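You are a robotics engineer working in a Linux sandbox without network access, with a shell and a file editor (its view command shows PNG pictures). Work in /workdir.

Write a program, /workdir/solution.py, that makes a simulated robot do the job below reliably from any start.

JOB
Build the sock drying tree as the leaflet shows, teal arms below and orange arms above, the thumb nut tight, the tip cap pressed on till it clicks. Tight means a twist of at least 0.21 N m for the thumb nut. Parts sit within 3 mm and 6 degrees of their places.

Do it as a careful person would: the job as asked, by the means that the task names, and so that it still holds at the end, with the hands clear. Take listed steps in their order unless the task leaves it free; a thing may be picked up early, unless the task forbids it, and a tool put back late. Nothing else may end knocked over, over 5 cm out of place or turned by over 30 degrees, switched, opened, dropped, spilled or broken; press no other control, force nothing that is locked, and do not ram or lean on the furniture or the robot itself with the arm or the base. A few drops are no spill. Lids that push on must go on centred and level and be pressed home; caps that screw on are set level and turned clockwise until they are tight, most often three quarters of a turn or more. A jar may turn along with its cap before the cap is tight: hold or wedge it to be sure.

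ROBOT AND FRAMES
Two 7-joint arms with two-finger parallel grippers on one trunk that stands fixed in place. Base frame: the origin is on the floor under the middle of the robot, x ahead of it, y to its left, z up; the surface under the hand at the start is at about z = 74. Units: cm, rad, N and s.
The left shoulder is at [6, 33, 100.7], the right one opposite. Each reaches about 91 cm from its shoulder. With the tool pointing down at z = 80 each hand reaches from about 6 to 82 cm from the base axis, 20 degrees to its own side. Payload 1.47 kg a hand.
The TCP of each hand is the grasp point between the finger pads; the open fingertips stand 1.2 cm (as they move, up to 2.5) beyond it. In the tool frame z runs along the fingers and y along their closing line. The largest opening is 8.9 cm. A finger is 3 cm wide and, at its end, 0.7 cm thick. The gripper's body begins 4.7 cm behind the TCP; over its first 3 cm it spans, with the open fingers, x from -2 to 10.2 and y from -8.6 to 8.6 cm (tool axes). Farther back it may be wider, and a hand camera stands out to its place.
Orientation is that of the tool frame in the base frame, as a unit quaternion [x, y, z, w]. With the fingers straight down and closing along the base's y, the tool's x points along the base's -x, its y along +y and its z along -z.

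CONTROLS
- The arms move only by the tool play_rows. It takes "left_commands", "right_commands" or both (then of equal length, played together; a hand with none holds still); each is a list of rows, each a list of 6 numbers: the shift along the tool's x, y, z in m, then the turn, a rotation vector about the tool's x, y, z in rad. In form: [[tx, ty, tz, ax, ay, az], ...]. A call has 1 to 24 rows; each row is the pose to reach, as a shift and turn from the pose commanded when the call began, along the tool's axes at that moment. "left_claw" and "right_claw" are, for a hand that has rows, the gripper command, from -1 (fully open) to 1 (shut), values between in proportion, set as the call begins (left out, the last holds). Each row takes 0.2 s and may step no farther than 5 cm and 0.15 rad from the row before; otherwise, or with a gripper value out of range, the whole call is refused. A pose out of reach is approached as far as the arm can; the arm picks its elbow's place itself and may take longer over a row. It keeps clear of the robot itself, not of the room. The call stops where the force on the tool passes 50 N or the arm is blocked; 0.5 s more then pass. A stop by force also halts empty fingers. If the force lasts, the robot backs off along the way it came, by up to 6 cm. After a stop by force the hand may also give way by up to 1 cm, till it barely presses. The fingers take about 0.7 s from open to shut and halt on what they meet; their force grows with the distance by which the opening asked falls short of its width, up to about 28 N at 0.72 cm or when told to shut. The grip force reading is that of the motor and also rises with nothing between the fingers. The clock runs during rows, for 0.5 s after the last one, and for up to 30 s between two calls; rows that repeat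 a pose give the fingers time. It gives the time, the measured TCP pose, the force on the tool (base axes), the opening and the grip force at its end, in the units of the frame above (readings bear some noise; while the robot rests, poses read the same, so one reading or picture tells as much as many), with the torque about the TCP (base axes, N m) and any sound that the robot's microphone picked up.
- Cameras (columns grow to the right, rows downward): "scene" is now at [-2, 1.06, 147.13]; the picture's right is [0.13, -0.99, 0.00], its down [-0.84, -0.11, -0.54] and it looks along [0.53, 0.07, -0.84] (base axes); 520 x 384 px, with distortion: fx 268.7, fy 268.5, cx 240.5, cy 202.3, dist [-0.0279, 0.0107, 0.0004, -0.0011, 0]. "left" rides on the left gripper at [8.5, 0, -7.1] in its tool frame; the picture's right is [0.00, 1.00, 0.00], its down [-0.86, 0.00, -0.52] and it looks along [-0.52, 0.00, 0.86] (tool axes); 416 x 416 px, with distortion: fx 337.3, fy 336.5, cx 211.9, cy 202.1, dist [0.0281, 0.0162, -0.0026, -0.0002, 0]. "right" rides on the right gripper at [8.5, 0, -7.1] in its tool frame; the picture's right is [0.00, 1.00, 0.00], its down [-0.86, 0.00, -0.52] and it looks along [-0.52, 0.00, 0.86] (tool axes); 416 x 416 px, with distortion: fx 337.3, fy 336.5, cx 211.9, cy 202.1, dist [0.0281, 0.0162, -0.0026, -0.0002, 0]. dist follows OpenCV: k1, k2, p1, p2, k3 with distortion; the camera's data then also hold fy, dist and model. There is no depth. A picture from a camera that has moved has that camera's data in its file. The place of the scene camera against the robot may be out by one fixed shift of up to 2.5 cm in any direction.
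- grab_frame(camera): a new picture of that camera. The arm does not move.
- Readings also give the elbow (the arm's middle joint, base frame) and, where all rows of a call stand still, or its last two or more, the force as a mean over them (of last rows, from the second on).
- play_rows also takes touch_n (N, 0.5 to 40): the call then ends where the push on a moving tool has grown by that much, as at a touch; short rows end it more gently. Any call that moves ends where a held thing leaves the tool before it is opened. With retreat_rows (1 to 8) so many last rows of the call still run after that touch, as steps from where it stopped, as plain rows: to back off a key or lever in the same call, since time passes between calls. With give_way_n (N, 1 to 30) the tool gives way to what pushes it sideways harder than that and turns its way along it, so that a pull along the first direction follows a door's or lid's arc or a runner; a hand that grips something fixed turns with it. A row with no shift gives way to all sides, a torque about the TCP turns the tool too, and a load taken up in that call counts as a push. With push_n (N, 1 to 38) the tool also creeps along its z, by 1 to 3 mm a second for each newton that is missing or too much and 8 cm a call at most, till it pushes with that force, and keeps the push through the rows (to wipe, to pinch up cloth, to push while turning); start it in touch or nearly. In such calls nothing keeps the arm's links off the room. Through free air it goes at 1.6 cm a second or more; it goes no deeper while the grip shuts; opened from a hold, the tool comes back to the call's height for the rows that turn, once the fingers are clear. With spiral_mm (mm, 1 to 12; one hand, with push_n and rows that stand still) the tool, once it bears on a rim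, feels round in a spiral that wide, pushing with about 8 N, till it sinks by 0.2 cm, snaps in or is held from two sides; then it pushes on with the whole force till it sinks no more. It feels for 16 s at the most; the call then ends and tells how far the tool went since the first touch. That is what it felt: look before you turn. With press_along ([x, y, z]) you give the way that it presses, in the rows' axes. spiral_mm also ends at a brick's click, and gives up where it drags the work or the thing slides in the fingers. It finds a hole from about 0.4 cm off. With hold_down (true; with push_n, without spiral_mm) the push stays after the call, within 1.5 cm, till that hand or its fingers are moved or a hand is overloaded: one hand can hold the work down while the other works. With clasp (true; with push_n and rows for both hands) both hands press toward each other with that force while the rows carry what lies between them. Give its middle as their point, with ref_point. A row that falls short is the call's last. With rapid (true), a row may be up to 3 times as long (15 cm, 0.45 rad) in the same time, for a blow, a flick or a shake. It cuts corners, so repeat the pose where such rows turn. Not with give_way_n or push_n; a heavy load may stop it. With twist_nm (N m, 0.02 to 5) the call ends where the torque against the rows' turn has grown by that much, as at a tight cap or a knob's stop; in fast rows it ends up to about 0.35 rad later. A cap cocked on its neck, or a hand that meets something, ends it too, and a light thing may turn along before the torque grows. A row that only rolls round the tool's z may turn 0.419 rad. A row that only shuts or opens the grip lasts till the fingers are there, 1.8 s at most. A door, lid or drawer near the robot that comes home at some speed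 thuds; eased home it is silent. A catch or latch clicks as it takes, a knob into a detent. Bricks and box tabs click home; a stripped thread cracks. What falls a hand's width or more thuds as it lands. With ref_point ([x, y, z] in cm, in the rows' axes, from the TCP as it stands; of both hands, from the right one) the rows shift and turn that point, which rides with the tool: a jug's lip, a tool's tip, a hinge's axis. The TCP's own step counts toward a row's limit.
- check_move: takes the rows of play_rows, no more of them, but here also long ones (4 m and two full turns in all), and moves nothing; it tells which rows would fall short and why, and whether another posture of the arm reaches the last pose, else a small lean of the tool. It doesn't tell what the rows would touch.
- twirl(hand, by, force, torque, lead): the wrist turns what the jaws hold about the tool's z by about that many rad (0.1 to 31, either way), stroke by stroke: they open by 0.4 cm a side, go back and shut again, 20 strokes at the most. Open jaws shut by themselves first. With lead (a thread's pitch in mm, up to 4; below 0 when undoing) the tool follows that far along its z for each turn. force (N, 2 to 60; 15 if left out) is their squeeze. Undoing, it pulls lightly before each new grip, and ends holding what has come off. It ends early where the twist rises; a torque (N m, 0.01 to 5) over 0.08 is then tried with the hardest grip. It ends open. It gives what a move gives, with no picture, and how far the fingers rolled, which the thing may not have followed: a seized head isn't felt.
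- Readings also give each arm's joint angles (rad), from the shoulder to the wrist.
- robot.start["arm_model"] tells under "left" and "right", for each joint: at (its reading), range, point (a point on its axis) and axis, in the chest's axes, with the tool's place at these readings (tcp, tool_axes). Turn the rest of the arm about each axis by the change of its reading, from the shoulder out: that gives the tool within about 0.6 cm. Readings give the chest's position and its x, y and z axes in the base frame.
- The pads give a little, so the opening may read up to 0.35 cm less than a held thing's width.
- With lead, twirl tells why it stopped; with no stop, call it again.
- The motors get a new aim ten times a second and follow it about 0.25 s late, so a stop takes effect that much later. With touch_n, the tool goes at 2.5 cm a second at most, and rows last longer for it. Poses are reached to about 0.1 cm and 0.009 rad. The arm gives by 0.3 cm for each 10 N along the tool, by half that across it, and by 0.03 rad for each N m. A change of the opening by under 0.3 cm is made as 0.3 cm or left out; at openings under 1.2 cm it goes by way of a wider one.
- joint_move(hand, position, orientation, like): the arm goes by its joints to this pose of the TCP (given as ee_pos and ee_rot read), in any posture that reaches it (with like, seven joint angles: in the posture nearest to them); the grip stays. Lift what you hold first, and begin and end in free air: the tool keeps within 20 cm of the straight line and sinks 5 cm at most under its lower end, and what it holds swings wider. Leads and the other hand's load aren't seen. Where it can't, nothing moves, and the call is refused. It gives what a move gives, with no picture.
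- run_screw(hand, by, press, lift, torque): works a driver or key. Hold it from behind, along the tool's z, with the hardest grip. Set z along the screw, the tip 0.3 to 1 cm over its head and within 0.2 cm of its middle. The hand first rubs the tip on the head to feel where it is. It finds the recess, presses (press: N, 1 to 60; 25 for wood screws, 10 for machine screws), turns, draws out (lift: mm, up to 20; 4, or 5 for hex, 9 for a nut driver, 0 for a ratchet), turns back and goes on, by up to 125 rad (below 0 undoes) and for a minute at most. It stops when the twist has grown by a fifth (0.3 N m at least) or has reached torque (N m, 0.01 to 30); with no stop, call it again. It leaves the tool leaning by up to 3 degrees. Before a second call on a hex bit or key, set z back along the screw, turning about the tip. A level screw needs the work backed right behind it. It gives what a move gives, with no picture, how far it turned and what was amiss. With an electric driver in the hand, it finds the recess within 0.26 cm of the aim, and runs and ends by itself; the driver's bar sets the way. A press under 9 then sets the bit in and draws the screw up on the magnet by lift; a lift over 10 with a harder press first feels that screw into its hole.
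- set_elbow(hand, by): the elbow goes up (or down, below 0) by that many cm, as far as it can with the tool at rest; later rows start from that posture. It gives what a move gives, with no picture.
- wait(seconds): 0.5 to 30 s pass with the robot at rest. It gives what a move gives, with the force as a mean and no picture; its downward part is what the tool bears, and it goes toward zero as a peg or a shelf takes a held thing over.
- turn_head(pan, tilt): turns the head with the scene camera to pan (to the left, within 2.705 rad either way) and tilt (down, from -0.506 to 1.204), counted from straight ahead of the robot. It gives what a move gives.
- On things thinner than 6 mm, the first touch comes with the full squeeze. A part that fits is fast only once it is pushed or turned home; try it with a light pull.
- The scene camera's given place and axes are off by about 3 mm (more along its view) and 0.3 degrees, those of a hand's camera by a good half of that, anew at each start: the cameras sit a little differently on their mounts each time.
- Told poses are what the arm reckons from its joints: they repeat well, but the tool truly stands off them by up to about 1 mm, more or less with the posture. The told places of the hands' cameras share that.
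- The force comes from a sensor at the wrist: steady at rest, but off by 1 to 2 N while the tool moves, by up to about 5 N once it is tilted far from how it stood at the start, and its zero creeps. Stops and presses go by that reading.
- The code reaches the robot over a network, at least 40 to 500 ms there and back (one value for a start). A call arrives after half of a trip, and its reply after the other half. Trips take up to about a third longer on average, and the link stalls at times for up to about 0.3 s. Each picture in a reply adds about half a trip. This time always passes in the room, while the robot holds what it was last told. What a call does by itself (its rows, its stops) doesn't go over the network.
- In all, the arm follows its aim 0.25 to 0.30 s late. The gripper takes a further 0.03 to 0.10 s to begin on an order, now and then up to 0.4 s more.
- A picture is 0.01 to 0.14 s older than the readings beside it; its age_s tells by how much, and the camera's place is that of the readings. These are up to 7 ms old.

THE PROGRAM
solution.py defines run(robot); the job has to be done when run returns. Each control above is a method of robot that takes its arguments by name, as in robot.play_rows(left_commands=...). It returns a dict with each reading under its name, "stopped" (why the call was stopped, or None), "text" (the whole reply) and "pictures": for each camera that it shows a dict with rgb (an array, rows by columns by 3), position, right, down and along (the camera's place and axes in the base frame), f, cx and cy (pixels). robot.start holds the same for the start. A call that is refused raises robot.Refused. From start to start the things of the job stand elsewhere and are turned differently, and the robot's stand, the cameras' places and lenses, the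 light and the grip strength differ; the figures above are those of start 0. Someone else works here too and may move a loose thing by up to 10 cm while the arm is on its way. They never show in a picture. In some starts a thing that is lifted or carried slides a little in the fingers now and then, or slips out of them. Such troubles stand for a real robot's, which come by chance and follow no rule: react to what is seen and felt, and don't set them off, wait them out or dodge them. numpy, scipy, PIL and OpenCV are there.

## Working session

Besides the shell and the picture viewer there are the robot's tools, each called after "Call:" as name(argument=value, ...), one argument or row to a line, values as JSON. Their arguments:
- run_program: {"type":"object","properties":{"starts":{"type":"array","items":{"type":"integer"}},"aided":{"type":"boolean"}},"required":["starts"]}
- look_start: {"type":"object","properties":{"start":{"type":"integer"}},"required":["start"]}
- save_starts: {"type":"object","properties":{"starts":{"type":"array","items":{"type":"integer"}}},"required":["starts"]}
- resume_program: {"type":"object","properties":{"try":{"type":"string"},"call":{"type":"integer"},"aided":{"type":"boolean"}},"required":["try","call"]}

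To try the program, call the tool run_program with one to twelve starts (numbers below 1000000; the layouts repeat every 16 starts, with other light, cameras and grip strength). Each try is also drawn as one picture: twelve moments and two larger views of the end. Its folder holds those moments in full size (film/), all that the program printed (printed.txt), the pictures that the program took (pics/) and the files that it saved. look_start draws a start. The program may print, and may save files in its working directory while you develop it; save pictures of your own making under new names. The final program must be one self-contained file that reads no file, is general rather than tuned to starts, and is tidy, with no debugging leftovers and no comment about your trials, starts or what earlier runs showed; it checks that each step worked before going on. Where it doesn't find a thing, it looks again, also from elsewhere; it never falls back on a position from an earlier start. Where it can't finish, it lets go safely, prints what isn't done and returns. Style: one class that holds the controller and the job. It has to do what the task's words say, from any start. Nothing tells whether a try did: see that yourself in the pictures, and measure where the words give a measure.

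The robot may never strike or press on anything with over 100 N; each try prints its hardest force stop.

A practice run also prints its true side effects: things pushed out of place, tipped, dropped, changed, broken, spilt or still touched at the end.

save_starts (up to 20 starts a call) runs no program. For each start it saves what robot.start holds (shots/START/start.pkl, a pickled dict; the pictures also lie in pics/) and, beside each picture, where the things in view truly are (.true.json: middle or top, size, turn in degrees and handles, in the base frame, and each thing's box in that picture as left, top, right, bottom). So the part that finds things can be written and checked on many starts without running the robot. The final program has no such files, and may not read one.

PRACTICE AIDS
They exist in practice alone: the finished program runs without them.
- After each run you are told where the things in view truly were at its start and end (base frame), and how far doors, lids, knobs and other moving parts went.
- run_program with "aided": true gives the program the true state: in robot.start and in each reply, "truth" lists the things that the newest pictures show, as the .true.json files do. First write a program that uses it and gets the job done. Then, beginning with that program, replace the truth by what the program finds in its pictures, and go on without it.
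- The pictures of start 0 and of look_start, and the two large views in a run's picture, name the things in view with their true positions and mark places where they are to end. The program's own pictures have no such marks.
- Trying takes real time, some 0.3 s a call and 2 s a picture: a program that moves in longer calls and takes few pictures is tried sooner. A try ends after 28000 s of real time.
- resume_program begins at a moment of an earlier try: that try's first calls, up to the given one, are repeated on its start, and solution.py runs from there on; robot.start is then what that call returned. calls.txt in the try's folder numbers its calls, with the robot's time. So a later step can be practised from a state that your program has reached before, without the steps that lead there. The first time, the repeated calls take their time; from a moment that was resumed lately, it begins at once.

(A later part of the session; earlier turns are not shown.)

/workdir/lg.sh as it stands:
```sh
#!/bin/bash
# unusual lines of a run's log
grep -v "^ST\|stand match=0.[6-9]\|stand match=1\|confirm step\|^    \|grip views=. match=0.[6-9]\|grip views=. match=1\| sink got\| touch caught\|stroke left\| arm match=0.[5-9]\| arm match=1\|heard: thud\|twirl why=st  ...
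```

Call:
run_program(
  starts=[101,103,87,196,198,200,201,202,204,205,206,207],
  aided=true,
)

```text
start 101: the program ran to its end; ended at 1502 s after 759 calls; force stops 0; side effects: none; picture: runs/049_start101/film.png
truly, at the start (base frame, cm): long spacer middle [62.4, 14.0, 78.9], turned -177.0 degrees; teal hub middle [60.6, 36.2, 76.0], turned 23.0 degrees; teal clip arm middle [37.3, 23.3, 77.5], turned 90.0 degrees; teal clip arm middle [47.8, 39.0, 76.6], turned 72.0 degrees; teal clip arm middle [46.3, 23.3, 77.5], turned 90.0 degrees; teal clip arm middle [50.8, 23.3, 77.5], turned 90.0 degrees; lock disc middle [59.3, 22.7, 76.3], turned -90.0 degrees; short spacer middle [68.7, 4.9, 75.4], turned 96.0 degrees; orange hub middle [60.5, -43.5, 75.4], turned 175.0 degrees; orange clip arm middle [37.3, -25.3, 77.5], turned -90.0 degrees; orange clip arm middle [46.7, -36.2, 76.9], turned -87.0 degrees; orange clip arm middle [46.7, -21.2, 77.2], turned -74.0 degrees; orange clip arm middle [52.0, -31.2, 77.4], turned -75.0 degrees; lock disc middle [59.3, -26.3, 76.3], turned -90.0 degrees; thumb nut middle [35.5, 7.3, 75.9], turned 17.0 degrees; yellow tip cap middle [37.3, -6.6, 76.2], turned 69.0 degrees
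truly, at the end (base frame, cm): long spacer middle [49.9, -1.8, 81.9], turned -75.0 degrees; teal hub middle [49.8, -1.7, 86.5], turned 90.0 degrees; teal clip arm middle [49.8, 6.4, 86.4], turned 90.0 degrees; teal clip arm middle [41.7, -1.7, 86.4], turned 180.0 degrees; teal clip arm middle [49.8, -9.8, 86.4], turned -90.0 degrees; teal clip arm middle [57.9, -1.8, 86.4], turned 0.0 degrees; lock disc middle [49.8, -1.8, 88.5], turned -1.0 degrees; short spacer middle [49.8, -1.7, 91.3], turned -51.0 degrees; orange hub middle [49.8, -1.8, 94.6], turned 0.0 degrees; orange clip arm middle [45.2, 2.9, 94.5], turned 135.0 degrees; orange clip arm middle [54.5, -6.4, 94.5], turned -45.0 degrees; orange clip arm middle [45.2, -6.4, 94.5], turned -135.0 degrees; orange clip arm middle [54.5, 2.9, 94.5], turned 45.0 degrees; lock disc middle [49.9, -1.8, 96.6], turned -99.0 degrees; thumb nut middle [49.8, -1.7, 97.6], turned 91.0 degrees; yellow tip cap middle [49.8, -1.7, 99.7], turned 83.0 degrees
The tree is built.
 real 2280 cpu 199 twist 0.27

start 103: the program ran to its end; ended at 1887 s after 936 calls; force stops 0; side effects: none; picture: runs/049_start103/film.png
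truly, at the start (base frame, cm): long spacer middle [60.6, 29.0, 77.7], turned -81.0 degrees; teal hub middle [50.5, 49.5, 75.5], turned 93.0 degrees; teal clip arm middle [62.1, 44.0, 75.1], turned 48.0 degrees; teal clip arm middle [36.8, 33.3, 77.5], turned 90.0 degrees; teal clip arm middle [41.3, 33.3, 77.5], turned 90.0 degrees; teal clip arm middle [45.8, 33.3, 77.5], turned 90.0 degrees; lock disc middle [54.3, 32.7, 76.3], turned -90.0 degrees; short spacer middle [58.2, 5.3, 77.7], turned -159.0 degrees; orange hub middle [61.1, -32.6, 74.8], turned -77.0 degrees; orange clip arm middle [36.7, -17.3, 77.5], turned 70.0 degrees; orange clip arm middle [44.4, -28.8, 76.9], turned 74.0 degrees; orange clip arm middle [60.9, -13.4, 75.7], turned -101.0 degrees; orange clip arm middle [57.4, -25.8, 76.9], turned 180.0 degrees; lock disc middle [54.3, -16.3, 76.3], turned -90.0 degrees; thumb nut middle [28.0, 34.0, 75.5], turned 132.0 degrees; yellow tip cap middle [30.3, 8.9, 76.2], turned -51.0 degrees
truly, at the end (base frame, cm): long spacer middle [44.8, 8.3, 81.9], turned 15.0 degrees; teal hub middle [44.7, 8.3, 86.5], turned 180.0 degrees; teal clip arm middle [36.7, 8.4, 86.4], turned 180.0 degrees; teal clip arm middle [44.7, 0.2, 86.4], turned -90.0 degrees; teal clip arm middle [44.8, 16.4, 86.4], turned 90.0 degrees; teal clip arm middle [52.8, 8.3, 86.4], turned 0.0 degrees; lock disc middle [44.8, 8.3, 88.5], turned 16.0 degrees; short spacer middle [44.8, 8.3, 91.3], turned 150.0 degrees; orange hub middle [44.8, 8.3, 94.6], turned 90.0 degrees; orange clip arm middle [49.5, 12.9, 94.5], turned 45.0 degrees; orange clip arm middle [49.5, 3.6, 94.5], turned -45.0 degrees; orange clip arm middle [40.1, 3.7, 94.5], turned -135.0 degrees; orange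 clip arm middle [40.1, 12.9, 94.5], turned 136.0 degrees; lock disc middle [44.8, 8.3, 96.6], turned -25.0 degrees; thumb nut middle [44.8, 8.3, 97.6], turned 11.0 degrees; yellow tip cap middle [44.8, 8.3, 99.7], turned -56.0 degrees
The tree is built.
 real 2924 cpu 324 twist 0.27

start 87: the program ran to its end; ended at 1674 s after 777 calls; force stops 0; side effects: none; picture: runs/049_start87/film.png
truly, at the start (base frame, cm): long spacer middle [60.6, 29.0, 77.7], turned -81.0 degrees; teal hub middle [50.5, 49.5, 75.5], turned 93.0 degrees; teal clip arm middle [62.1, 44.0, 75.1], turned 48.0 degrees; teal clip arm middle [36.8, 33.3, 77.5], turned 90.0 degrees; teal clip arm middle [41.3, 33.3, 77.5], turned 90.0 degrees; teal clip arm middle [45.8, 33.3, 77.5], turned 90.0 degrees; lock disc middle [54.3, 32.7, 76.3], turned -90.0 degrees; short spacer middle [58.2, 5.3, 77.7], turned -159.0 degrees; orange hub middle [61.1, -32.6, 74.8], turned -77.0 degrees; orange clip arm middle [36.7, -17.3, 77.5], turned 70.0 degrees; orange clip arm middle [44.4, -28.8, 76.9], turned 74.0 degrees; orange clip arm middle [60.9, -13.4, 75.7], turned -101.0 degrees; orange clip arm middle [57.4, -25.8, 76.9], turned 180.0 degrees; lock disc middle [54.3, -16.3, 76.3], turned -90.0 degrees; thumb nut middle [28.0, 34.0, 75.5], turned 132.0 degrees; yellow tip cap middle [30.3, 8.9, 76.2], turned -51.0 degrees
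truly, at the end (base frame, cm): long spacer middle [44.8, 8.3, 81.9], turned 24.0 degrees; teal hub middle [44.9, 8.2, 86.5], turned 180.0 degrees; teal clip arm middle [52.9, 8.2, 86.4], turned 0.0 degrees; teal clip arm middle [36.8, 8.2, 86.4], turned -180.0 degrees; teal clip arm middle [44.8, 0.1, 86.4], turned -91.0 degrees; teal clip arm middle [44.8, 16.3, 86.4], turned 90.0 degrees; lock disc middle [44.9, 8.2, 96.6], turned -99.0 degrees; short spacer middle [44.8, 8.2, 91.3], turned 150.0 degrees; orange hub middle [44.8, 8.2, 94.6], turned 91.0 degrees; orange clip arm middle [49.5, 12.9, 94.5], turned 45.0 degrees; orange clip arm middle [40.3, 13.0, 94.5], turned 133.0 degrees; orange clip arm middle [40.1, 3.7, 94.5], turned -137.0 degrees; orange clip arm middle [49.6, 3.7, 94.5], turned -44.0 degrees; lock disc middle [44.9, 8.3, 88.5], turned 14.0 degrees; thumb nut middle [44.8, 8.3, 97.6], turned -22.0 degrees; yellow tip cap middle [44.8, 8.3, 99.7], turned -20.0 degrees
   slow travel False 34 [ 40. -42. 112.]
 2516/306 unstick hand=right joints=[0.93 -0.01 -0.24 1.53 -0 1.62 -0.91] at=[41.93 -3.58 114.99]
 2520/306 follow ended left=6 joints=[0.71 -0.37 -0.67 1.5 -0.24 1.93 -2.1] tight=False why=None at=[39.94 -42.05 124.03]
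   slow travel True 3 [ 40. -42. 112.]
The tree is built.
 real 2529 cpu 309 twist 0.27

start 196: the program ran to its end; ended at 1405 s after 763 calls; force stops 0; side effects: none; picture: runs/049_start196/film.png
truly, at the start (base frame, cm): long spacer middle [66.2, -7.1, 77.7], turned -31.0 degrees; teal hub middle [47.1, 37.5, 75.9], turned -82.0 degrees; teal clip arm middle [37.3, 23.3, 77.5], turned 90.0 degrees; teal clip arm middle [41.8, 23.3, 77.5], turned 90.0 degrees; teal clip arm middle [46.3, 23.3, 77.5], turned 90.0 degrees; teal clip arm middle [50.8, 23.3, 77.5], turned 90.0 degrees; lock disc middle [59.3, 22.7, 76.3], turned -90.0 degrees; short spacer middle [66.9, 0.4, 76.5], turned -127.0 degrees; orange hub middle [55.8, -36.2, 76.0], turned -149.0 degrees; orange clip arm middle [37.3, -25.3, 77.5], turned -90.0 degrees; orange clip arm middle [41.8, -25.3, 77.5], turned -90.0 degrees; orange clip arm middle [46.3, -25.3, 77.5], turned -90.0 degrees; orange clip arm middle [50.8, -25.3, 77.5], turned -90.0 degrees; lock disc middle [59.3, -26.3, 76.3], turned -90.0 degrees; thumb nut middle [35.2, -3.5, 75.9], turned -6.0 degrees; yellow tip cap middle [35.0, 5.0, 76.2], turned 171.0 degrees
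truly, at the end (base frame, cm): long spacer middle [49.9, -1.8, 81.9], turned 108.0 degrees; teal hub middle [49.8, -1.8, 86.5], turned -90.0 degrees; teal clip arm middle [41.7, -1.7, 86.4], turned -180.0 degrees; teal clip arm middle [49.8, 6.3, 86.4], turned 90.0 degrees; teal clip arm middle [49.8, -9.8, 86.4], turned -90.0 degrees; teal clip arm middle [57.9, -1.7, 86.4], turned 0.0 degrees; lock disc middle [49.8, -1.8, 88.5], turned -90.0 degrees; short spacer middle [49.8, -1.7, 91.3], turned 85.0 degrees; orange hub middle [49.8, -1.8, 94.6], turned 1.0 degrees; orange clip arm middle [45.1, 2.8, 94.5], turned 136.0 degrees; orange clip arm middle [54.6, -6.4, 94.5], turned -44.0 degrees; orange clip arm middle [45.2, -6.5, 94.5], turned -134.0 degrees; orange clip arm middle [54.4, 2.9, 94.5], turned 46.0 degrees; lock disc middle [49.8, -1.7, 96.6], turned -54.0 degrees; thumb nut middle [49.8, -1.8, 97.6], turned 127.0 degrees; yellow tip cap middle [49.8, -1.8, 99.7], turned 77.0 degrees
The tree is built.
 real 2068 cpu 192 twist 0.26

start 198: the program ran to its end; ended at 1895 s after 867 calls; force stops 0; side effects: none; picture: runs/049_start198/film.png
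truly, at the start (base frame, cm): long spacer middle [53.4, 20.9, 78.9], turned 151.0 degrees; teal hub middle [49.6, 40.0, 76.0], turned -93.0 degrees; teal clip arm middle [26.7, 34.0, 77.6], turned -80.0 degrees; teal clip arm middle [37.7, 37.8, 76.9], turned -179.0 degrees; teal clip arm middle [36.3, 28.3, 77.5], turned 90.0 degrees; teal clip arm middle [40.8, 28.3, 77.5], turned 90.0 degrees; lock disc middle [49.3, 27.7, 76.3], turned -90.0 degrees; short spacer middle [58.2, 0.3, 75.4], turned 96.0 degrees; orange hub middle [54.8, -35.6, 75.7], turned -124.0 degrees; orange clip arm middle [27.3, -20.4, 77.5], turned -90.0 degrees; orange clip arm middle [31.8, -20.4, 77.5], turned -90.0 degrees; orange clip arm middle [27.6, -31.1, 76.9], turned -150.0 degrees; orange clip arm middle [44.6, -18.5, 76.9], turned -90.0 degrees; lock disc middle [49.3, -21.3, 76.3], turned -90.0 degrees; thumb nut middle [26.8, 8.4, 75.9], turned 153.0 degrees; yellow tip cap middle [21.5, 22.2, 75.0], turned -107.0 degrees
truly, at the end (base frame, cm): long spacer middle [39.4, 3.4, 81.9], turned -108.0 degrees; teal hub middle [39.3, 3.3, 86.5], turned -3.0 degrees; teal clip arm middle [31.3, 3.7, 86.4], turned 177.0 degrees; teal clip arm middle [38.8, -4.8, 86.4], turned -94.0 degrees; teal clip arm middle [39.7, 11.4, 86.4], turned 87.0 degrees; teal clip arm middle [47.4, 2.8, 86.4], turned -3.0 degrees; lock disc middle [39.5, 3.3, 96.6], turned 167.0 degrees; short spacer middle [39.4, 3.4, 91.3], turned -171.0 degrees; orange hub middle [39.3, 3.3, 94.6], turned -94.0 degrees; orange clip arm middle [44.4, 7.5, 94.5], turned 39.0 degrees; orange clip arm middle [43.6, -1.7, 94.5], turned -49.0 degrees; orange clip arm middle [35.1, 8.3, 94.5], turned 130.0 degrees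; orange clip arm middle [34.4, -1.0, 94.5], turned -139.0 degrees; lock disc middle [39.3, 3.4, 88.5], turned -21.0 degrees; thumb nut middle [39.4, 3.3, 97.6], turned -89.0 degrees; yellow tip cap middle [39.4, 3.3, 99.7], turned 126.0 degrees
The tree is built.
 real 2759 cpu 334 twist 0.26

start 200: the program ran to its end; ended at 1899 s after 963 calls; force stops 0; side effects: none; picture: runs/049_start200/film.png
truly, at the start (base frame, cm): long spacer middle [56.0, 19.1, 77.7], turned 140.0 degrees; teal hub middle [49.3, 36.7, 76.0], turned -90.0 degrees; teal clip arm middle [55.8, 30.2, 75.7], turned -102.0 degrees; teal clip arm middle [31.8, 28.3, 77.5], turned 90.0 degrees; teal clip arm middle [37.5, 47.1, 74.5], turned -169.0 degrees; teal clip arm middle [53.6, 45.0, 75.7], turned -162.0 degrees; lock disc middle [49.3, 27.7, 76.3], turned -90.0 degrees; short spacer middle [57.1, -6.4, 75.4], turned 97.0 degrees; orange hub middle [56.2, -33.4, 75.5], turned 119.0 degrees; orange clip arm middle [27.1, -21.5, 77.5], turned 89.0 degrees; orange clip arm middle [31.8, -20.4, 77.5], turned -90.0 degrees; orange clip arm middle [38.7, -33.3, 76.9], turned 157.0 degrees; orange clip arm middle [35.2, -21.8, 77.5], turned 77.0 degrees; lock disc middle [49.3, -21.3, 76.3], turned -90.0 degrees; thumb nut middle [30.3, 18.6, 75.9], turned -17.0 degrees; yellow tip cap middle [24.2, -11.8, 76.2], turned -123.0 degrees
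truly, at the end (base frame, cm): long spacer middle [39.6, 3.2, 81.9], turned -129.0 degrees; teal hub middle [39.7, 3.2, 86.5], turned -2.0 degrees; teal clip arm middle [39.3, -4.9, 86.4], turned -92.0 degrees; teal clip arm middle [39.9, 11.2, 86.4], turned 88.0 degrees; teal clip arm middle [47.7, 2.9, 86.4], turned -2.0 degrees; teal clip arm middle [31.6, 3.4, 86.5], turned 178.0 degrees; lock disc middle [39.7, 3.3, 96.6], turned -106.0 degrees; short spacer middle [39.7, 3.2, 91.3], turned 3.0 degrees; orange hub middle [39.7, 3.1, 94.6], turned 178.0 degrees; orange clip arm middle [35.2, 7.9, 94.5], turned 134.0 degrees; orange clip arm middle [34.9, -1.3, 94.5], turned -137.0 degrees; orange clip arm middle [44.5, 7.6, 94.5], turned 42.0 degrees; orange clip arm middle [44.2, -1.6, 94.5], turned -46.0 degrees; lock disc middle [39.7, 3.1, 88.5], turned 69.0 degrees; thumb nut middle [39.7, 3.2, 97.6], turned -137.0 degrees; yellow tip cap middle [39.7, 3.2, 99.7], turned -110.0 degrees
The tree is built.
 real 2609 cpu 280 twist 0.30

start 201: the program ran to its end; ended at 1406 s after 752 calls; force stops 0; side effects: none; picture: runs/049_start201/film.png
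truly, at the start (base frame, cm): long spacer middle [67.3, -9.2, 77.7], turned 179.0 degrees; teal hub middle [59.5, 40.4, 76.0], turned -5.0 degrees; teal clip arm middle [37.8, 28.3, 77.5], turned 111.0 degrees; teal clip arm middle [47.6, 41.1, 76.9], turned 148.0 degrees; teal clip arm middle [65.4, 43.8, 75.7], turned 90.0 degrees; teal clip arm middle [50.8, 28.3, 77.5], turned 90.0 degrees; lock disc middle [59.3, 27.7, 76.3], turned -90.0 degrees; short spacer middle [62.9, 11.9, 77.7], turned -99.0 degrees; orange hub middle [61.4, -28.5, 76.0], turned 8.0 degrees; orange clip arm middle [37.3, -20.3, 77.5], turned -90.0 degrees; orange clip arm middle [41.8, -20.3, 77.5], turned -90.0 degrees; orange clip arm middle [48.6, -28.0, 76.9], turned 170.0 degrees; orange clip arm middle [60.9, -39.7, 75.7], turned 5.0 degrees; lock disc middle [59.3, -21.3, 76.3], turned -90.0 degrees; thumb nut middle [35.6, -1.1, 75.9], turned 120.0 degrees; yellow tip cap middle [40.7, -11.1, 76.2], turned -76.0 degrees
truly, at the end (base frame, cm): long spacer middle [49.8, 3.2, 81.9], turned -27.0 degrees; teal hub middle [49.7, 3.2, 86.5], turned 1.0 degrees; teal clip arm middle [49.8, -4.8, 86.4], turned -90.0 degrees; teal clip arm middle [49.7, 11.3, 86.5], turned 90.0 degrees; teal clip arm middle [41.7, 3.1, 86.4], turned -179.0 degrees; teal clip arm middle [57.8, 3.2, 86.4], turned -1.0 degrees; lock disc middle [49.8, 3.3, 96.6], turned -101.0 degrees; short spacer middle [49.7, 3.2, 91.3], turned 126.0 degrees; orange hub middle [49.8, 3.2, 94.6], turned -180.0 degrees; orange clip arm middle [54.4, -1.5, 94.5], turned -46.0 degrees; orange clip arm middle [45.1, -1.4, 94.5], turned -136.0 degrees; orange clip arm middle [45.2, 7.9, 94.5], turned 133.0 degrees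; orange clip arm middle [54.4, 7.8, 94.5], turned 45.0 degrees; lock disc middle [49.8, 3.2, 88.5], turned 58.0 degrees; thumb nut middle [49.8, 3.2, 97.6], turned -155.0 degrees; yellow tip cap middle [49.8, 3.2, 99.7], turned -168.0 degrees
 2100/178 follow ended left=24 joints=[0.83 -0.17 -0.56 1.51 -0.09 1.71 0.33] tight=False why=None at=[47.7 -25.67 120.75]
The tree is built.
 real 2109 cpu 179 twist 0.27

start 202: the program ran to its end; ended at 1462 s after 787 calls; force stops 0; side effects: none; picture: runs/049_start202/film.png
truly, at the start (base frame, cm): long spacer middle [55.4, 20.9, 77.7], turned 79.0 degrees; teal hub middle [38.8, 41.3, 76.0], turned 80.0 degrees; teal clip arm middle [27.3, 28.3, 77.5], turned 90.0 degrees; teal clip arm middle [31.8, 28.3, 77.5], turned 90.0 degrees; teal clip arm middle [52.2, 39.3, 76.9], turned 99.0 degrees; teal clip arm middle [40.8, 28.3, 77.5], turned 90.0 degrees; lock disc middle [49.3, 27.7, 76.3], turned -90.0 degrees; short spacer middle [57.0, -2.0, 75.4], turned 88.0 degrees; orange hub middle [45.0, -37.5, 75.6], turned 171.0 degrees; orange clip arm middle [36.5, -19.8, 77.5], turned -96.0 degrees; orange clip arm middle [56.5, -28.8, 75.7], turned -106.0 degrees; orange clip arm middle [36.0, -35.3, 76.8], turned -130.0 degrees; orange clip arm middle [27.3, -21.2, 77.5], turned 93.0 degrees; lock disc middle [49.3, -21.3, 76.3], turned -90.0 degrees; thumb nut middle [23.0, 0.0, 75.4], turned 146.0 degrees; yellow tip cap middle [28.4, 10.5, 76.2], turned -122.0 degrees
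truly, at the end (base frame, cm): long spacer middle [39.9, 3.3, 81.9], turned 167.0 degrees; teal hub middle [39.8, 3.3, 86.5], turned 90.0 degrees; teal clip arm middle [31.7, 3.3, 86.4], turned 180.0 degrees; teal clip arm middle [39.8, 11.3, 86.4], turned 90.0 degrees; teal clip arm middle [39.8, -4.8, 86.4], turned -90.0 degrees; lock disc middle [39.8, 3.2, 88.5], turned -1.0 degrees; short spacer middle [39.7, 3.2, 91.3], turned -76.0 degrees; orange hub middle [39.8, 3.3, 94.6], turned 0.0 degrees; orange clip arm middle [44.5, 7.9, 94.5], turned 45.0 degrees; orange clip arm middle [35.2, -1.4, 94.5], turned -135.0 degrees; orange clip arm middle [44.5, -1.4, 94.5], turned -45.0 degrees; orange clip arm middle [35.2, 7.9, 94.5], turned 135.0 degrees; lock disc middle [39.9, 3.3, 96.6], turned -24.0 degrees; thumb nut middle [39.8, 3.2, 97.6], turned 24.0 degrees; yellow tip cap middle [39.8, 3.2, 99.7], turned -134.0 degrees
The tree is built.
 real 2290 cpu 238 twist 0.31

start 204: the program ran to its end; ended at 1739 s after 879 calls; force stops 0; side effects: none; picture: runs/049_start204/film.png
truly, at the start (base frame, cm): long spacer middle [60.7, 22.3, 77.7], turned -52.0 degrees; teal hub middle [60.6, 47.3, 75.5], turned 26.0 degrees; teal clip arm middle [31.3, 38.3, 77.5], turned -87.0 degrees; teal clip arm middle [36.8, 33.3, 77.5], turned 90.0 degrees; teal clip arm middle [41.3, 33.3, 77.5], turned 90.0 degrees; teal clip arm middle [46.0, 43.3, 76.9], turned -164.0 degrees; lock disc middle [54.3, 32.7, 76.3], turned -90.0 degrees; short spacer middle [57.5, -5.9, 77.7], turned 103.0 degrees; orange hub middle [44.9, -28.2, 76.0], turned -130.0 degrees; orange clip arm middle [36.6, -28.4, 76.9], turned 107.0 degrees; orange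 clip arm middle [31.7, -22.7, 77.3], turned -91.0 degrees; orange clip arm middle [48.0, -18.4, 75.7], turned -90.0 degrees; orange clip arm middle [61.9, -25.6, 75.7], turned -41.0 degrees; lock disc middle [54.3, -16.3, 76.3], turned -90.0 degrees; thumb nut middle [47.5, -7.0, 75.9], turned -60.0 degrees; yellow tip cap middle [39.6, -5.3, 76.2], turned 161.0 degrees
truly, at the end (base frame, cm): long spacer middle [44.7, 8.1, 81.9], turned 44.0 degrees; teal hub middle [44.8, 8.1, 86.5], turned 0.0 degrees; teal clip arm middle [36.7, 8.0, 86.4], turned -180.0 degrees; teal clip arm middle [44.7, 16.2, 86.4], turned 91.0 degrees; teal clip arm middle [52.9, 8.1, 86.4], turned 0.0 degrees; teal clip arm middle [44.8, 0.0, 86.4], turned -91.0 degrees; lock disc middle [44.9, 8.1, 96.6], turned -115.0 degrees; short spacer middle [44.8, 8.1, 91.3], turned -119.0 degrees; orange hub middle [44.8, 8.1, 94.6], turned 179.0 degrees; orange clip arm middle [40.2, 3.5, 94.5], turned -134.0 degrees; orange clip arm middle [49.3, 3.3, 94.5], turned -47.0 degrees; orange clip arm middle [40.2, 12.8, 94.5], turned 135.0 degrees; orange clip arm middle [49.5, 12.7, 94.5], turned 44.0 degrees; lock disc middle [44.8, 8.2, 88.5], turned -51.0 degrees; thumb nut middle [44.8, 8.1, 97.6], turned 128.0 degrees; yellow tip cap middle [44.8, 8.1, 99.7], turned 145.0 degrees
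 2718/334 follow ended left=4 joints=[0.67 -0.54 -0.64 1.96 -0.31 1.61 -1.89] tight=False why=None at=[40.77 -41.52 112.54]
   slow travel True 3 [ 40. -42. 112.]
The tree is built.
 real 2723 cpu 335 twist 0.26

start 205: the program ran to its end; ended at 1994 s after 1015 calls; force stops 0; side effects: none; picture: runs/049_start205/film.png
truly, at the start (base frame, cm): long spacer middle [57.6, 4.6, 75.4], turned 91.0 degrees; teal hub middle [51.2, 33.0, 75.7], turned 129.0 degrees; teal clip arm middle [27.3, 18.3, 77.5], turned 90.0 degrees; teal clip arm middle [31.8, 18.3, 77.5], turned 90.0 degrees; teal clip arm middle [38.0, 27.9, 77.3], turned 89.0 degrees; teal clip arm middle [40.8, 18.3, 77.5], turned 90.0 degrees; lock disc middle [49.3, 17.7, 76.3], turned -90.0 degrees; short spacer middle [57.8, -4.0, 75.4], turned -94.0 degrees; orange hub middle [56.7, -42.3, 75.4], turned 100.0 degrees; orange clip arm middle [45.4, -48.7, 75.7], turned -133.0 degrees; orange clip arm middle [26.9, -30.3, 77.5], turned -68.0 degrees; orange clip arm middle [31.5, -38.2, 76.9], turned -176.0 degrees; orange clip arm middle [40.3, -35.1, 77.5], turned 102.0 degrees; lock disc middle [49.3, -31.3, 76.3], turned -90.0 degrees; thumb nut middle [39.6, -19.2, 75.9], turned 64.0 degrees; yellow tip cap middle [44.7, -22.6, 76.2], turned -179.0 degrees
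truly, at the end (base frame, cm): long spacer middle [39.7, -6.8, 81.9], turned -104.0 degrees; teal hub middle [39.8, -6.9, 86.5], turned 179.0 degrees; teal clip arm middle [31.7, -6.8, 86.4], turned 179.0 degrees; teal clip arm middle [39.9, 1.2, 86.4], turned 89.0 degrees; teal clip arm middle [39.7, -14.9, 86.4], turned -91.0 degrees; teal clip arm middle [47.9, -7.0, 86.4], turned -1.0 degrees; lock disc middle [39.8, -6.8, 96.6], turned -176.0 degrees; short spacer middle [39.7, -6.9, 91.3], turned 133.0 degrees; orange hub middle [39.8, -6.9, 94.6], turned 179.0 degrees; orange clip arm middle [44.5, -2.3, 94.5], turned 44.0 degrees; orange clip arm middle [44.3, -11.6, 94.5], turned -46.0 degrees; orange clip arm middle [35.3, -2.1, 94.5], turned 132.0 degrees; orange clip arm middle [35.1, -11.4, 94.5], turned -136.0 degrees; lock disc middle [39.7, -6.8, 88.5], turned 89.0 degrees; thumb nut middle [39.8, -6.8, 97.6], turned 156.0 degrees; yellow tip cap middle [39.8, -6.8, 99.7], turned -47.0 degrees
The tree is built.
 real 5038 cpu 2539 twist 0.26

start 206: the program ran to its end; ended at 1546 s after 760 calls; force stops 0; side effects: none; picture: runs/049_start206/film.png
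truly, at the start (base frame, cm): long spacer middle [60.7, 11.2, 77.7], turned 154.0 degrees; teal hub middle [46.8, 49.3, 75.5], turned 173.0 degrees; teal clip arm middle [32.3, 33.3, 77.5], turned 90.0 degrees; teal clip arm middle [36.8, 33.3, 77.5], turned 90.0 degrees; teal clip arm middle [44.4, 37.1, 77.3], turned 133.0 degrees; teal clip arm middle [59.6, 49.7, 75.7], turned 97.0 degrees; lock disc middle [54.3, 32.7, 76.3], turned -90.0 degrees; short spacer middle [61.2, 3.5, 76.5], turned -137.0 degrees; orange hub middle [58.3, -30.1, 76.0], turned 70.0 degrees; orange clip arm middle [46.2, -31.6, 75.7], turned -13.0 degrees; orange clip arm middle [36.8, -15.3, 77.5], turned -90.0 degrees; orange clip arm middle [61.9, -13.5, 75.7], turned -94.0 degrees; orange clip arm middle [45.1, -16.6, 77.5], turned 80.0 degrees; lock disc middle [54.3, -16.3, 76.3], turned -90.0 degrees; thumb nut middle [35.6, 22.7, 75.9], turned 8.0 degrees; yellow tip cap middle [39.0, -3.5, 76.2], turned 37.0 degrees
truly, at the end (base frame, cm): long spacer middle [44.7, 8.1, 81.9], turned -72.0 degrees; teal hub middle [44.7, 8.2, 86.5], turned 180.0 degrees; teal clip arm middle [44.7, 16.2, 86.4], turned 90.0 degrees; teal clip arm middle [52.8, 8.2, 86.4], turned 0.0 degrees; teal clip arm middle [44.7, 0.1, 86.4], turned -90.0 degrees; teal clip arm middle [36.7, 8.1, 86.4], turned -180.0 degrees; lock disc middle [44.7, 8.1, 88.5], turned -15.0 degrees; short spacer middle [44.7, 8.2, 91.3], turned -179.0 degrees; orange hub middle [44.7, 8.2, 94.6], turned -90.0 degrees; orange clip arm middle [40.1, 12.8, 94.5], turned 135.0 degrees; orange clip arm middle [49.4, 3.5, 94.5], turned -45.0 degrees; orange clip arm middle [49.4, 12.8, 94.5], turned 45.0 degrees;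 orange clip arm middle [40.1, 3.5, 94.5], turned -135.0 degrees; lock disc middle [44.7, 8.2, 96.6], turned -24.0 degrees; thumb nut middle [44.7, 8.2, 97.6], turned -61.0 degrees; yellow tip cap middle [44.7, 8.2, 99.7], turned 106.0 degrees
   slow travel False 33 [ 40. -42. 112.]
 2360/256 unstick hand=right joints=[0.93 0.03 -0.15 1.45 0 1.66 -1.04] at=[39.63 0.03 116.05]
 2365/257 follow ended left=2 joints=[0.62 -0.55 -0.62 1.99 -0.3 1.61 -2.04] tight=False why=None at=[39.99 -42.03 111.98]
   slow travel True 6 [ 40. -42. 112.]
The tree is built.
 real 2375 cpu 262 twist 0.29

start 207: the program ran to its end; ended at 1430 s after 784 calls; force stops 0; side effects: none; picture: runs/049_start207/film.png
truly, at the start (base frame, cm): long spacer middle [59.3, 26.9, 77.7], turned 41.0 degrees; teal hub middle [53.2, 31.3, 76.0], turned 0.0 degrees; teal clip arm middle [27.3, 23.3, 77.5], turned 90.0 degrees; teal clip arm middle [31.1, 32.3, 76.9], turned 5.0 degrees; teal clip arm middle [36.3, 23.3, 77.5], turned 90.0 degrees; teal clip arm middle [40.8, 23.3, 77.5], turned 90.0 degrees; lock disc middle [49.3, 22.7, 76.3], turned -90.0 degrees; short spacer middle [51.1, 1.0, 77.7], turned -177.0 degrees; orange hub middle [57.5, -33.5, 74.8], turned -97.0 degrees; orange clip arm middle [27.3, -25.4, 77.5], turned -90.0 degrees; orange clip arm middle [40.2, -34.6, 76.9], turned -167.0 degrees; orange clip arm middle [47.1, -42.6, 75.7], turned -11.0 degrees; orange clip arm middle [40.8, -25.4, 77.5], turned -90.0 degrees; lock disc middle [49.3, -26.3, 76.3], turned -90.0 degrees; thumb nut middle [37.5, -16.6, 75.9], turned 23.0 degrees; yellow tip cap middle [24.9, 3.8, 76.2], turned -94.0 degrees
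truly, at the end (base frame, cm): long spacer middle [39.8, -1.7, 81.9], turned 127.0 degrees; teal hub middle [39.8, -1.7, 86.5], turned 89.0 degrees; teal clip arm middle [31.7, -1.4, 86.4], turned 178.0 degrees; teal clip arm middle [39.7, -9.7, 86.5], turned -91.0 degrees; teal clip arm middle [40.0, 6.4, 86.4], turned 89.0 degrees; teal clip arm middle [47.9, -1.8, 86.4], turned -1.0 degrees; lock disc middle [39.8, -1.7, 96.6], turned -178.0 degrees; short spacer middle [39.8, -1.6, 91.3], turned 114.0 degrees; orange hub middle [39.8, -1.6, 94.6], turned -1.0 degrees; orange clip arm middle [44.3, -6.3, 94.5], turned -46.0 degrees; orange clip arm middle [35.0, -6.2, 94.5], turned -136.0 degrees; orange clip arm middle [35.2, 3.1, 94.5], turned 134.0 degrees; orange clip arm middle [44.5, 2.9, 94.5], turned 44.0 degrees; lock disc middle [39.8, -1.6, 88.5], turned -92.0 degrees; thumb nut middle [39.8, -1.6, 97.6], turned 170.0 degrees; yellow tip cap middle [39.8, -1.6, 99.7], turned -95.0 degrees
The tree is built.
 real 2262 cpu 255 twist 0.26
```

```bash
cd /workdir; cat t69.py; python3 t69.py $(cd runs; ls -d 049_*); ./lg.sh 049_start198 150 | grep -v "^==\| pick \|truth" | head -70
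```

```text
# when did the foot move? (teal hub centre/yaw, teal arms' yaw)
from data import *
import sys
for run in sys.argv[1:]:
  last=None
  for f in sorted(glob.glob(f'runs/{run}/*.pkl')):
    p=pickle.load(open(f,'rb'))
    for t in p['truth']:
        if 'teal hub' in t['name'] and p['fitted']>=2:
            v=(t['centre'][:2],t['yaw'])
            if v!=last: print(run,f.split('/')[-1][:5],p['t'],'fitted',p['fitted'],'held',p['held'] and p['held'][0],v,p['stand'][:2,3])
            last=v
049_start101 031_r 236.5 fitted 2 held None ([49.8, -1.8], 90.0) [49.78 -1.81]
049_start101 120_l 1346.0 fitted 14 held None ([49.8, -1.7], 90.0) [49.86 -1.79]
049_start103 031_l 224.1 fitted 2 held None ([44.8, 8.2], -180.0) [44.69  8.23]
049_start103 061_l 562.4 fitted 3 held None ([44.8, 8.2], 180.0) [44.7   8.25]
049_start103 070_r 677.6 fitted 5 held None ([44.8, 8.2], -178.0) [44.72  8.18]
049_start103 075_r 759.1 fitted 5 held None ([44.8, 8.2], 179.0) [44.75  8.23]
049_start103 092_r 943.5 fitted 8 held None ([44.8, 8.3], 179.0) [44.72  8.25]
049_start103 129_l 1398.9 fitted 13 held None ([44.8, 8.3], 180.0) [44.67  8.28]
049_start103 151_l 1781.2 fitted 15 held None ([44.7, 8.3], 180.0) [44.67  8.36]
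049_start196 036_l 246.7 fitted 2 held None ([49.8, -1.7], -90.0) [49.76 -1.72]
049_start196 049_l 401.8 fitted 2 held None ([49.8, -1.8], -90.0) [49.77 -1.74]
049_start196 061_l 574.1 fitted 4 held None ([49.8, -1.8], -89.0) [49.73 -1.71]
049_start196 067_l 640.6 fitted 5 held None ([49.8, -1.8], -90.0) [49.68 -1.75]
049_start196 074_l 687.0 fitted 6 held None ([49.8, -1.7], -90.0) [49.73 -1.74]
049_start196 126_r 1296.0 fitted 15 held None ([49.8, -1.8], -90.0) [49.71 -1.76]
049_start198 031_l 273.5 fitted 2 held None ([39.8, 3.2], 0.0) [39.81  3.27]
049_start198 065_r 807.5 fitted 5 held None ([39.8, 3.2], -3.0) [39.8   3.27]
049_start198 068_l 862.5 fitted 6 held None ([39.8, 3.2], 0.0) [39.78  3.29]
049_start198 126_l 1649.1 fitted 15 held None ([39.8, 3.2], 1.0) [39.79  3.31]
049_start198 128_l 1687.4 fitted 15 held None ([39.3, 3.3], -3.0) [39.81  3.34]
049_start200 031_l 229.1 fitted 2 held None ([39.8, 3.2], 0.0) [39.74  3.16]
049_start200 057_l 532.9 fitted 5 held None ([39.8, 3.2], 1.0) [39.73  3.19]
049_start200 060_l 564.6 fitted 6 held None ([39.8, 3.2], 0.0) [39.75  3.17]
049_start200 124_r 1413.1 fitted 14 held None ([39.8, 3.1], 0.0) [39.72  3.18]
049_start200 127_r 1447.0 fitted 15 held None ([39.7, 3.2], -2.0) [39.73  3.15]
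049_start200 139_l 1629.7 fitted 15 held None ([39.7, 3.2], 1.0) [39.63  3.18]
049_start200 141_l 1656.5 fitted 15 held None ([39.7, 3.2], -2.0) [39.64  3.19]
049_start200 145_l 1712.5 fitted 15 held None ([39.7, 3.2], -3.0) [39.63  3.2 ]
049_start200 147_l 1739.2 fitted 15 held None ([39.7, 3.2], -2.0) [39.62  3.14]
049_start201 031_l 209.8 fitted 2 held None ([49.8, 3.2], 1.0) [49.68  3.24]
049_start201 044_l 375.1 fitted 2 held None ([49.8, 3.2], 0.0) [49.74  3.18]
049_start201 056_l 510.0 fitted 4 held None ([49.8, 3.2], 2.0) [49.76  3.17]
049_start201 062_l 580.7 fitted 5 held None ([49.8, 3.2], 0.0) [49.76  3.21]
049_start201 123_l 1232.8 fitted 15 held None ([49.8, 3.2], 1.0) [49.61  3.18]
049_start201 125_l 1269.2 fitted 15 held None ([49.7, 3.2], 1.0) [49.59  3.16]
049_start202 031_r 226.5 fitted 2 held None ([39.8, 3.2], 90.0) [39.81  3.19]
049_start202 131_r 1414.0 fitted 15 held None ([39.8, 3.3], 90.0) [39.82  3.29]
049_start204 031_r 220.9 fitted 2 held None ([44.8, 8.2], -4.0) [44.91  8.13]
049_start204 046_l 404.8 fitted 2 held None ([44.8, 8.1], 0.0) [44.91  8.14]
049_start204 052_l 453.6 fitted 3 held None ([44.8, 8.2], 0.0) [44.9   8.21]
049_start204 132_r 1490.9 fitted 14 held None ([44.8, 8.1], 0.0) [44.87  8.15]
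049_start205 031_r 246.6 fitted 2 held None ([39.8, -6.8], -179.0) [39.71 -6.77]
049_start205 048_l 489.9 fitted 2 held None ([39.8, -6.8], -180.0) [39.72 -6.79]
049_start205 052_l 548.7 fitted 3 held None ([39.8, -6.8], 180.0) [39.73 -6.8 ]
049_start205 060_r 640.6 fitted 4 held None ([39.8, -6.8], -180.0) [39.66 -6.88]
049_start205 066_r 955.8 fitted 5 held None ([39.8, -6.8], 180.0) [39.71 -6.79]
049_start205 092_l 1191.3 fitted 5 held None ([39.8, -6.7], 180.0) [39.7  -6.84]
049_start205 094_r 1205.0 fitted 5 held None ([39.8, -6.8], 180.0) [39.66 -6.88]
049_start205 153_r 1871.7 fitted 15 held None ([39.8, -6.7], 180.0) [39.67 -6.74]
049_start205 155_r 1903.2 fitted 15 held None ([39.8, -6.9], 179.0) [39.64 -6.83]
049_start206 031_l 234.9 fitted 2 held None ([44.8, 8.2], -178.0) [44.77  8.22]
049_start206 044_l 428.6 fitted 2 held None ([44.8, 8.2], -180.0) [44.72  8.16]
049_start206 048_l 481.7 fitted 3 held None ([44.8, 8.2], 180.0) [44.76  8.2 ]
049_start206 058_l 590.4 fitted 4 held None ([44.8, 8.2], -180.0) [44.74  8.21]
049_start206 120_l 1335.0 fitted 14 held None ([44.7, 8.2], 180.0) [44.68  8.2 ]
049_start206 123_l 1380.5 fitted 15 held None ([44.8, 8.2], 180.0) [44.62  8.12]
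049_start206 132_r 1470.2 fitted 16 held None ([44.7, 8.2], 180.0) [44.68  8.08]
049_start207 031_l 219.6 fitted 2 held None ([39.8, -1.8], 91.0) [39.83 -1.79]
049_start207 047_l 426.7 fitted 2 held None ([39.8, -1.8], 90.0) [39.86 -1.78]
049_start207 122_r 1249.3 fitted 14 held None ([39.9, -1.8], 90.0) [39.85 -1.71]
049_start207 129_r 1335.0 fitted 15 held None ([39.8, -1.7], 89.0) [39.9  -1.65]
049_start87 031_l 249.2 fitted 2 held None ([44.8, 8.3], 180.0) [44.79  8.21]
049_start87 050_r 505.3 fitted 2 held None ([44.8, 8.2], -180.0) [44.76  8.25]
049_start87 056_l 571.7 fitted 3 held None ([44.8, 8.2], 180.0) [44.79  8.22]
049_start87 062_l 668.1 fitted 4 held None ([44.8, 8.2], -180.0) [44.8   8.19]
049_start87 068_l 748.2 fitted 5 held None ([44.8, 8.2], 180.0) [44.74  8.19]
049_start87 126_r 1472.3 fitted 15 held None ([44.9, 8.2], 180.0) [44.8   8.28]
   slow travel True 8 [ 39.96   3.85 105.52]
   slow travel True 10 [ 31.97 -22.28 102.92]
 570/77 spiral got=[-0.13 -0.11 -7.81] 
 707/94 put down name=short spacer at=[49.76 36.18 76.42]
 836/114 put down name=thumb nut at=[27.8 18.28 75.72]
 1061/145 out of reach at=[32.87 -6.43 107.32] rows=13 text=short: row 11, 12, 13 (row 11: the arm would meet the other arm; short by 5.1 cm and 0.157
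 1062/145 out of reach at=[32.87 -6.43 107.32] rows=24 text=short: row 19, 20, 21, 22, 23, 24 (row 19: the arm would meet the other arm; short by 2.4 
   slow travel False 15 [ 32.87  -6.43 107.32]
   slow travel True 3 [ 31.51  -3.52 104.62]
 1175/176 no plan name=teal arm at=[37.68 37.86 78.28] axis=[0 0 1]
 1217/190 meeting at=[32.53 -15.66 88.95] grasp=[8.13 -0 1.03]
 1352/192 spiral got=[-0.27 -0.21 -2.37] 
 1372/194 sides errors=[-0.4 -0.38 -0.43 -0.4]
 1404/196 sides errors=[0.05 0.11 0.1 0.07]
 1454/197 spiral got=[0.02 -0.1 -7.37] 
   slow travel False 21 [ 26.53   5.15 115.42]
   slow travel False 11 [ 28.8    2.87 112.72]
 1693/250 come near at=[22.73 8.94 119.92]
   DRIFT left 491 18 5.6 4.9 1.7 [ 2.76 -1.29 -0.35  2.1  -1.03  2.17 -1.92] [ 2.55 -1.22 -0.38  2.13 -0.94  2.01 -2.02]
   slow travel True 14 [ 22.73   8.94 119.92]
 1839/261 follow ended left=25 joints=[-0.26 -0.67 0.07 2.17 0.01 1.61 -2.27] tight=False 
 2018/278 foot turned=0.01 heading=-0.00 sides=[0.06 0.13 0.09 0.07 0.03 0 -0.03 -0.05]
 2018/278 sides errors=[0.06 0.13 0.09 0.07 -0.17 -0.2 -0.23 -0.24]
 2050/281 foot turned=-0.00 heading=-0.00 sides=[0.07 0.13 0.09 0.06 0.19 0.16 0.12 0.12]
 2050/281 sides errors=[0.07 0.13 0.09 0.06 -0.01 -0.03 -0.08 -0.07]
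 2183/291 spiral got=[-0.09 -0.19 -2.97] 
 2454/295 foot turned=-0.11 heading=-0.11 sides=[-0.01 0.13 0.13 0.06 0.04 -0 -0.14 -0.16]
 2454/295 sides errors=[-0.01 0.13 0.13 0.06 -0.02 -0.06 -0.2 -0.21]
 2484/298 foot turned=0.22 heading=-0.11 sides=[0.03 0.16 0.17 0.05 0.1 -0.01 -0.11 0.03]
 2484/298 sides errors=[0.03 0.16 0.17 0.05 0.04 -0.07 -0.17 -0.02]
 2526/298 turned 
 2549/298 twists twists=[0 0.23 0.26] zero=-0.01
 2565/301 foot turned=-3.78 heading=-3.90 sides=[0.01 0.13 0.18 0.05 0.01 -0.11 -0.18 -0]
   DRIFT right 797 18 1.8 1.6 0.7 [ 0.74 -0.59 -0.69  1.98 -0.36  1.63 -1.97] [ 0.83 -0.64 -0.73  1.98 -0.41  1.66 -1.92]
 2675/320 stand match=0.25 count=4 shift=[-0.05 -0 0]
 2690/328 come near at=[39.42 8.45 112.02]
   slow travel True 8 [ 39.42   8.45 112.02]
 2708/331 foot turned=0.08 heading=-3.90 sides=[0.02 0.17 0.14 0.06 0 -0.05 -0.18 -0.03]
```

```bash
cd /workdir && for r in runs/049_* runs/046_*; do echo "$r"; grep -h "stroke left" $r/log.txt | tail -1 | cut -c10-130; grep -h " turned why\|twists" $r/log.txt | cut -c10-130; done | sed 's/stroke left/S/; s/why=//; s/force=[^]]*]//' | paste -sd' ' | sed 's/runs\//\n/g' | cut -c1-420
```

```text
049_start101  S=0.02 twist=-0.17  ft hand): the torque grew by the amount asked; the commanded pose   turned ft hand): the torque grew by the amount asked; the commanded pose is n  twists twists=[0 0.25 0.27] zero=0.03 
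049_start103  S=0.02 twist=-0.14  ght hand): the torque grew by the amount asked; the commanded pose  turned ft hand): the torque grew by the amount asked; the commanded pose is n  twists twists=[0 0.22 0.25 0.27] zero=-0.01 
049_start196  S=0.02 twist=-0.05  ght hand): the torque grew by the amount asked; the commanded pose   turned ght hand): the torque grew by the amount asked; the commanded pose is   twists twists=[0 0.21 0.24 0.26] zero=0.01 
049_start198  S=0.01 twist=-0.04  ght hand): the torque grew by the amount asked; the commanded pose   turned eft hand): the torque grew by the amount asked; the commanded pose is   twists twists=[0 0.23 0.26] zero=-0.01 
049_start200  S=0 twist=-0.12  ft hand): the torque grew by the amount asked; the commanded pose is   turned ght hand): the torque grew by the amount asked; the commanded pose is   twists twists=[0 0.35] zero=0.02  turned ft hand): the torque grew by the amount asked; the commanded pose is n  twists twists=[0 0.25 0.24 0.23 0.3] zero=0.02 
049_start201  S=0.02 twist=-0.07  ft hand): the torque grew by the amount asked; the commanded pose  turned eft hand): the torque grew by the amount asked; the commanded pose is   twists twists=[0 0.24 0.22 0.27] zero=0.01 
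049_start202  S=0.01 twist=-0.08  ft hand): the torque grew by the amount asked; the commanded pose  turned ft hand): the torque grew by the amount asked; the commanded pose is n  twists twists=[0 0.31] zero=0.01 
049_start204  S=0.03 twist=-0.13  ght hand): the torque grew by the amount asked; the commanded pos  turned eft hand): the torque grew by the amount asked; the commanded pose is   twists twists=[0 0.26] zero=-0.01 
049_start205 7 S=0.01 twist=-0.05  ft hand): the torque grew by the amount asked; the commanded pose 4 turned ght hand): the torque grew by the amount asked; the commanded pose is  4 twists twists=[0 0.22 0.25 0.26] zero=0.00 
049_start206  S=0.01 twist=-0.10  ft hand): the torque grew by the amount asked; the commanded pose   turned ft hand): the torque grew by the amount asked; the commanded pose is n  twists twists=[0 0.24 0.29] zero=0.01 
049_start207  S=0.01 twist=-0.13  ght hand): the torque grew by the amount asked; the commanded pos  turned ght hand): the torque grew by the amount asked; the commanded pose is   twists twists=[0 0.24 0.26] zero=-0.02 
049_start87  S=0.02 twist=-0.09  ght hand): the torque grew by the amount asked; the commanded pose  turned ight hand): the torque grew by the amount asked; the commanded pose is  twists twists=[0 0.25 0.27] zero=-0.01 
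046_start17  S=0.02 twist=-0.10  ght hand): the torque grew by the amount asked; the commanded pose  turned ft hand): the torque grew by the amount asked; the commanded pose is n  twists twists=[0 0.26 0.25 0.29] zero=0.01 
046_start26  S=0.01 twist=-0.08  ft hand): the torque grew by the amount asked; the commanded pose   turned eft hand): the torque grew by the amount asked; the commanded pose is   twists twists=[0 0.21 0.34] zero=0.01 
046_start81  S=0.02 twist=-0.05  ght hand): the torque grew by the amount asked; the commanded pose   turned eft hand): the torque grew by the amount asked; the commanded pose is   twists twists=[0 0.3] zero=-0.02 
046_start83  S=0.02 twist=-0.05  ght hand): the torque grew by the amount asked; the commanded pos  turned ft hand): the torque grew by the amount asked; the commanded pose is n  twists twists=[0 0.32] zero=-0.03 
046_start86  S=0.01 twist=-0.09  ght hand): the torque grew by the amount asked; the commanded pos  turned ght hand): the torque grew by the amount asked; the commanded pose is   twists twists=[0 0.24 0.31] zero=0.02 
046_start87  S=0.02 twist=-0.08  ght hand): the torque grew by the amount asked; the commanded pose i  turned ight hand): the torque grew by the amount asked; the commanded pose is  twists twists=[0 0.19 0.29] zero=0.01 
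046_start88  S=0.01 twist=-0.03  ght hand): the torque grew by the amount asked; the commanded pose i  turned ight hand): the torque grew by the amount asked; the commanded pose is  twists twists=[0 0.24 0.24 0.34] zero=0.02 
046_start89  S=0.02 twist=-0.16  ft hand): the torque grew by the amount asked; the commanded pose   turned ft hand): the torque grew by the amount asked; the commanded pose is n  twists twists=[0 0.3] zero=-0.01 
046_start90  S=0.01 twist=-0.11  ft hand): the torque grew by the amount asked; the commanded pose  turned eft hand): the torque grew by the amount asked; the commanded pose is   twists twists=[0 0.29] zero=-0.02 
046_start91  S=0.02 twist=-0.16  ght hand): the torque grew by the amount asked; the commanded pose i  turned ght hand): the torque grew by the amount asked; the commanded pose is   twists twists=[0 0.29] zero=-0.02 
046_start92  S=0.02 twist=-0.02  ight hand): the torque grew by the amount asked; the commanded pos  turned ght hand): the torque grew by the amount asked; the commanded pose is   twists twists=[0 0.26 0.3] zero=0.02 
046_start96  S=0.06 twist=-0.07  eft hand): the torque grew by the amount asked; the commanded pos  turned ft hand): the torque grew by the amount asked; the commanded pose is n  twists twists=[0 0.25 0.28] zero=0.02
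```

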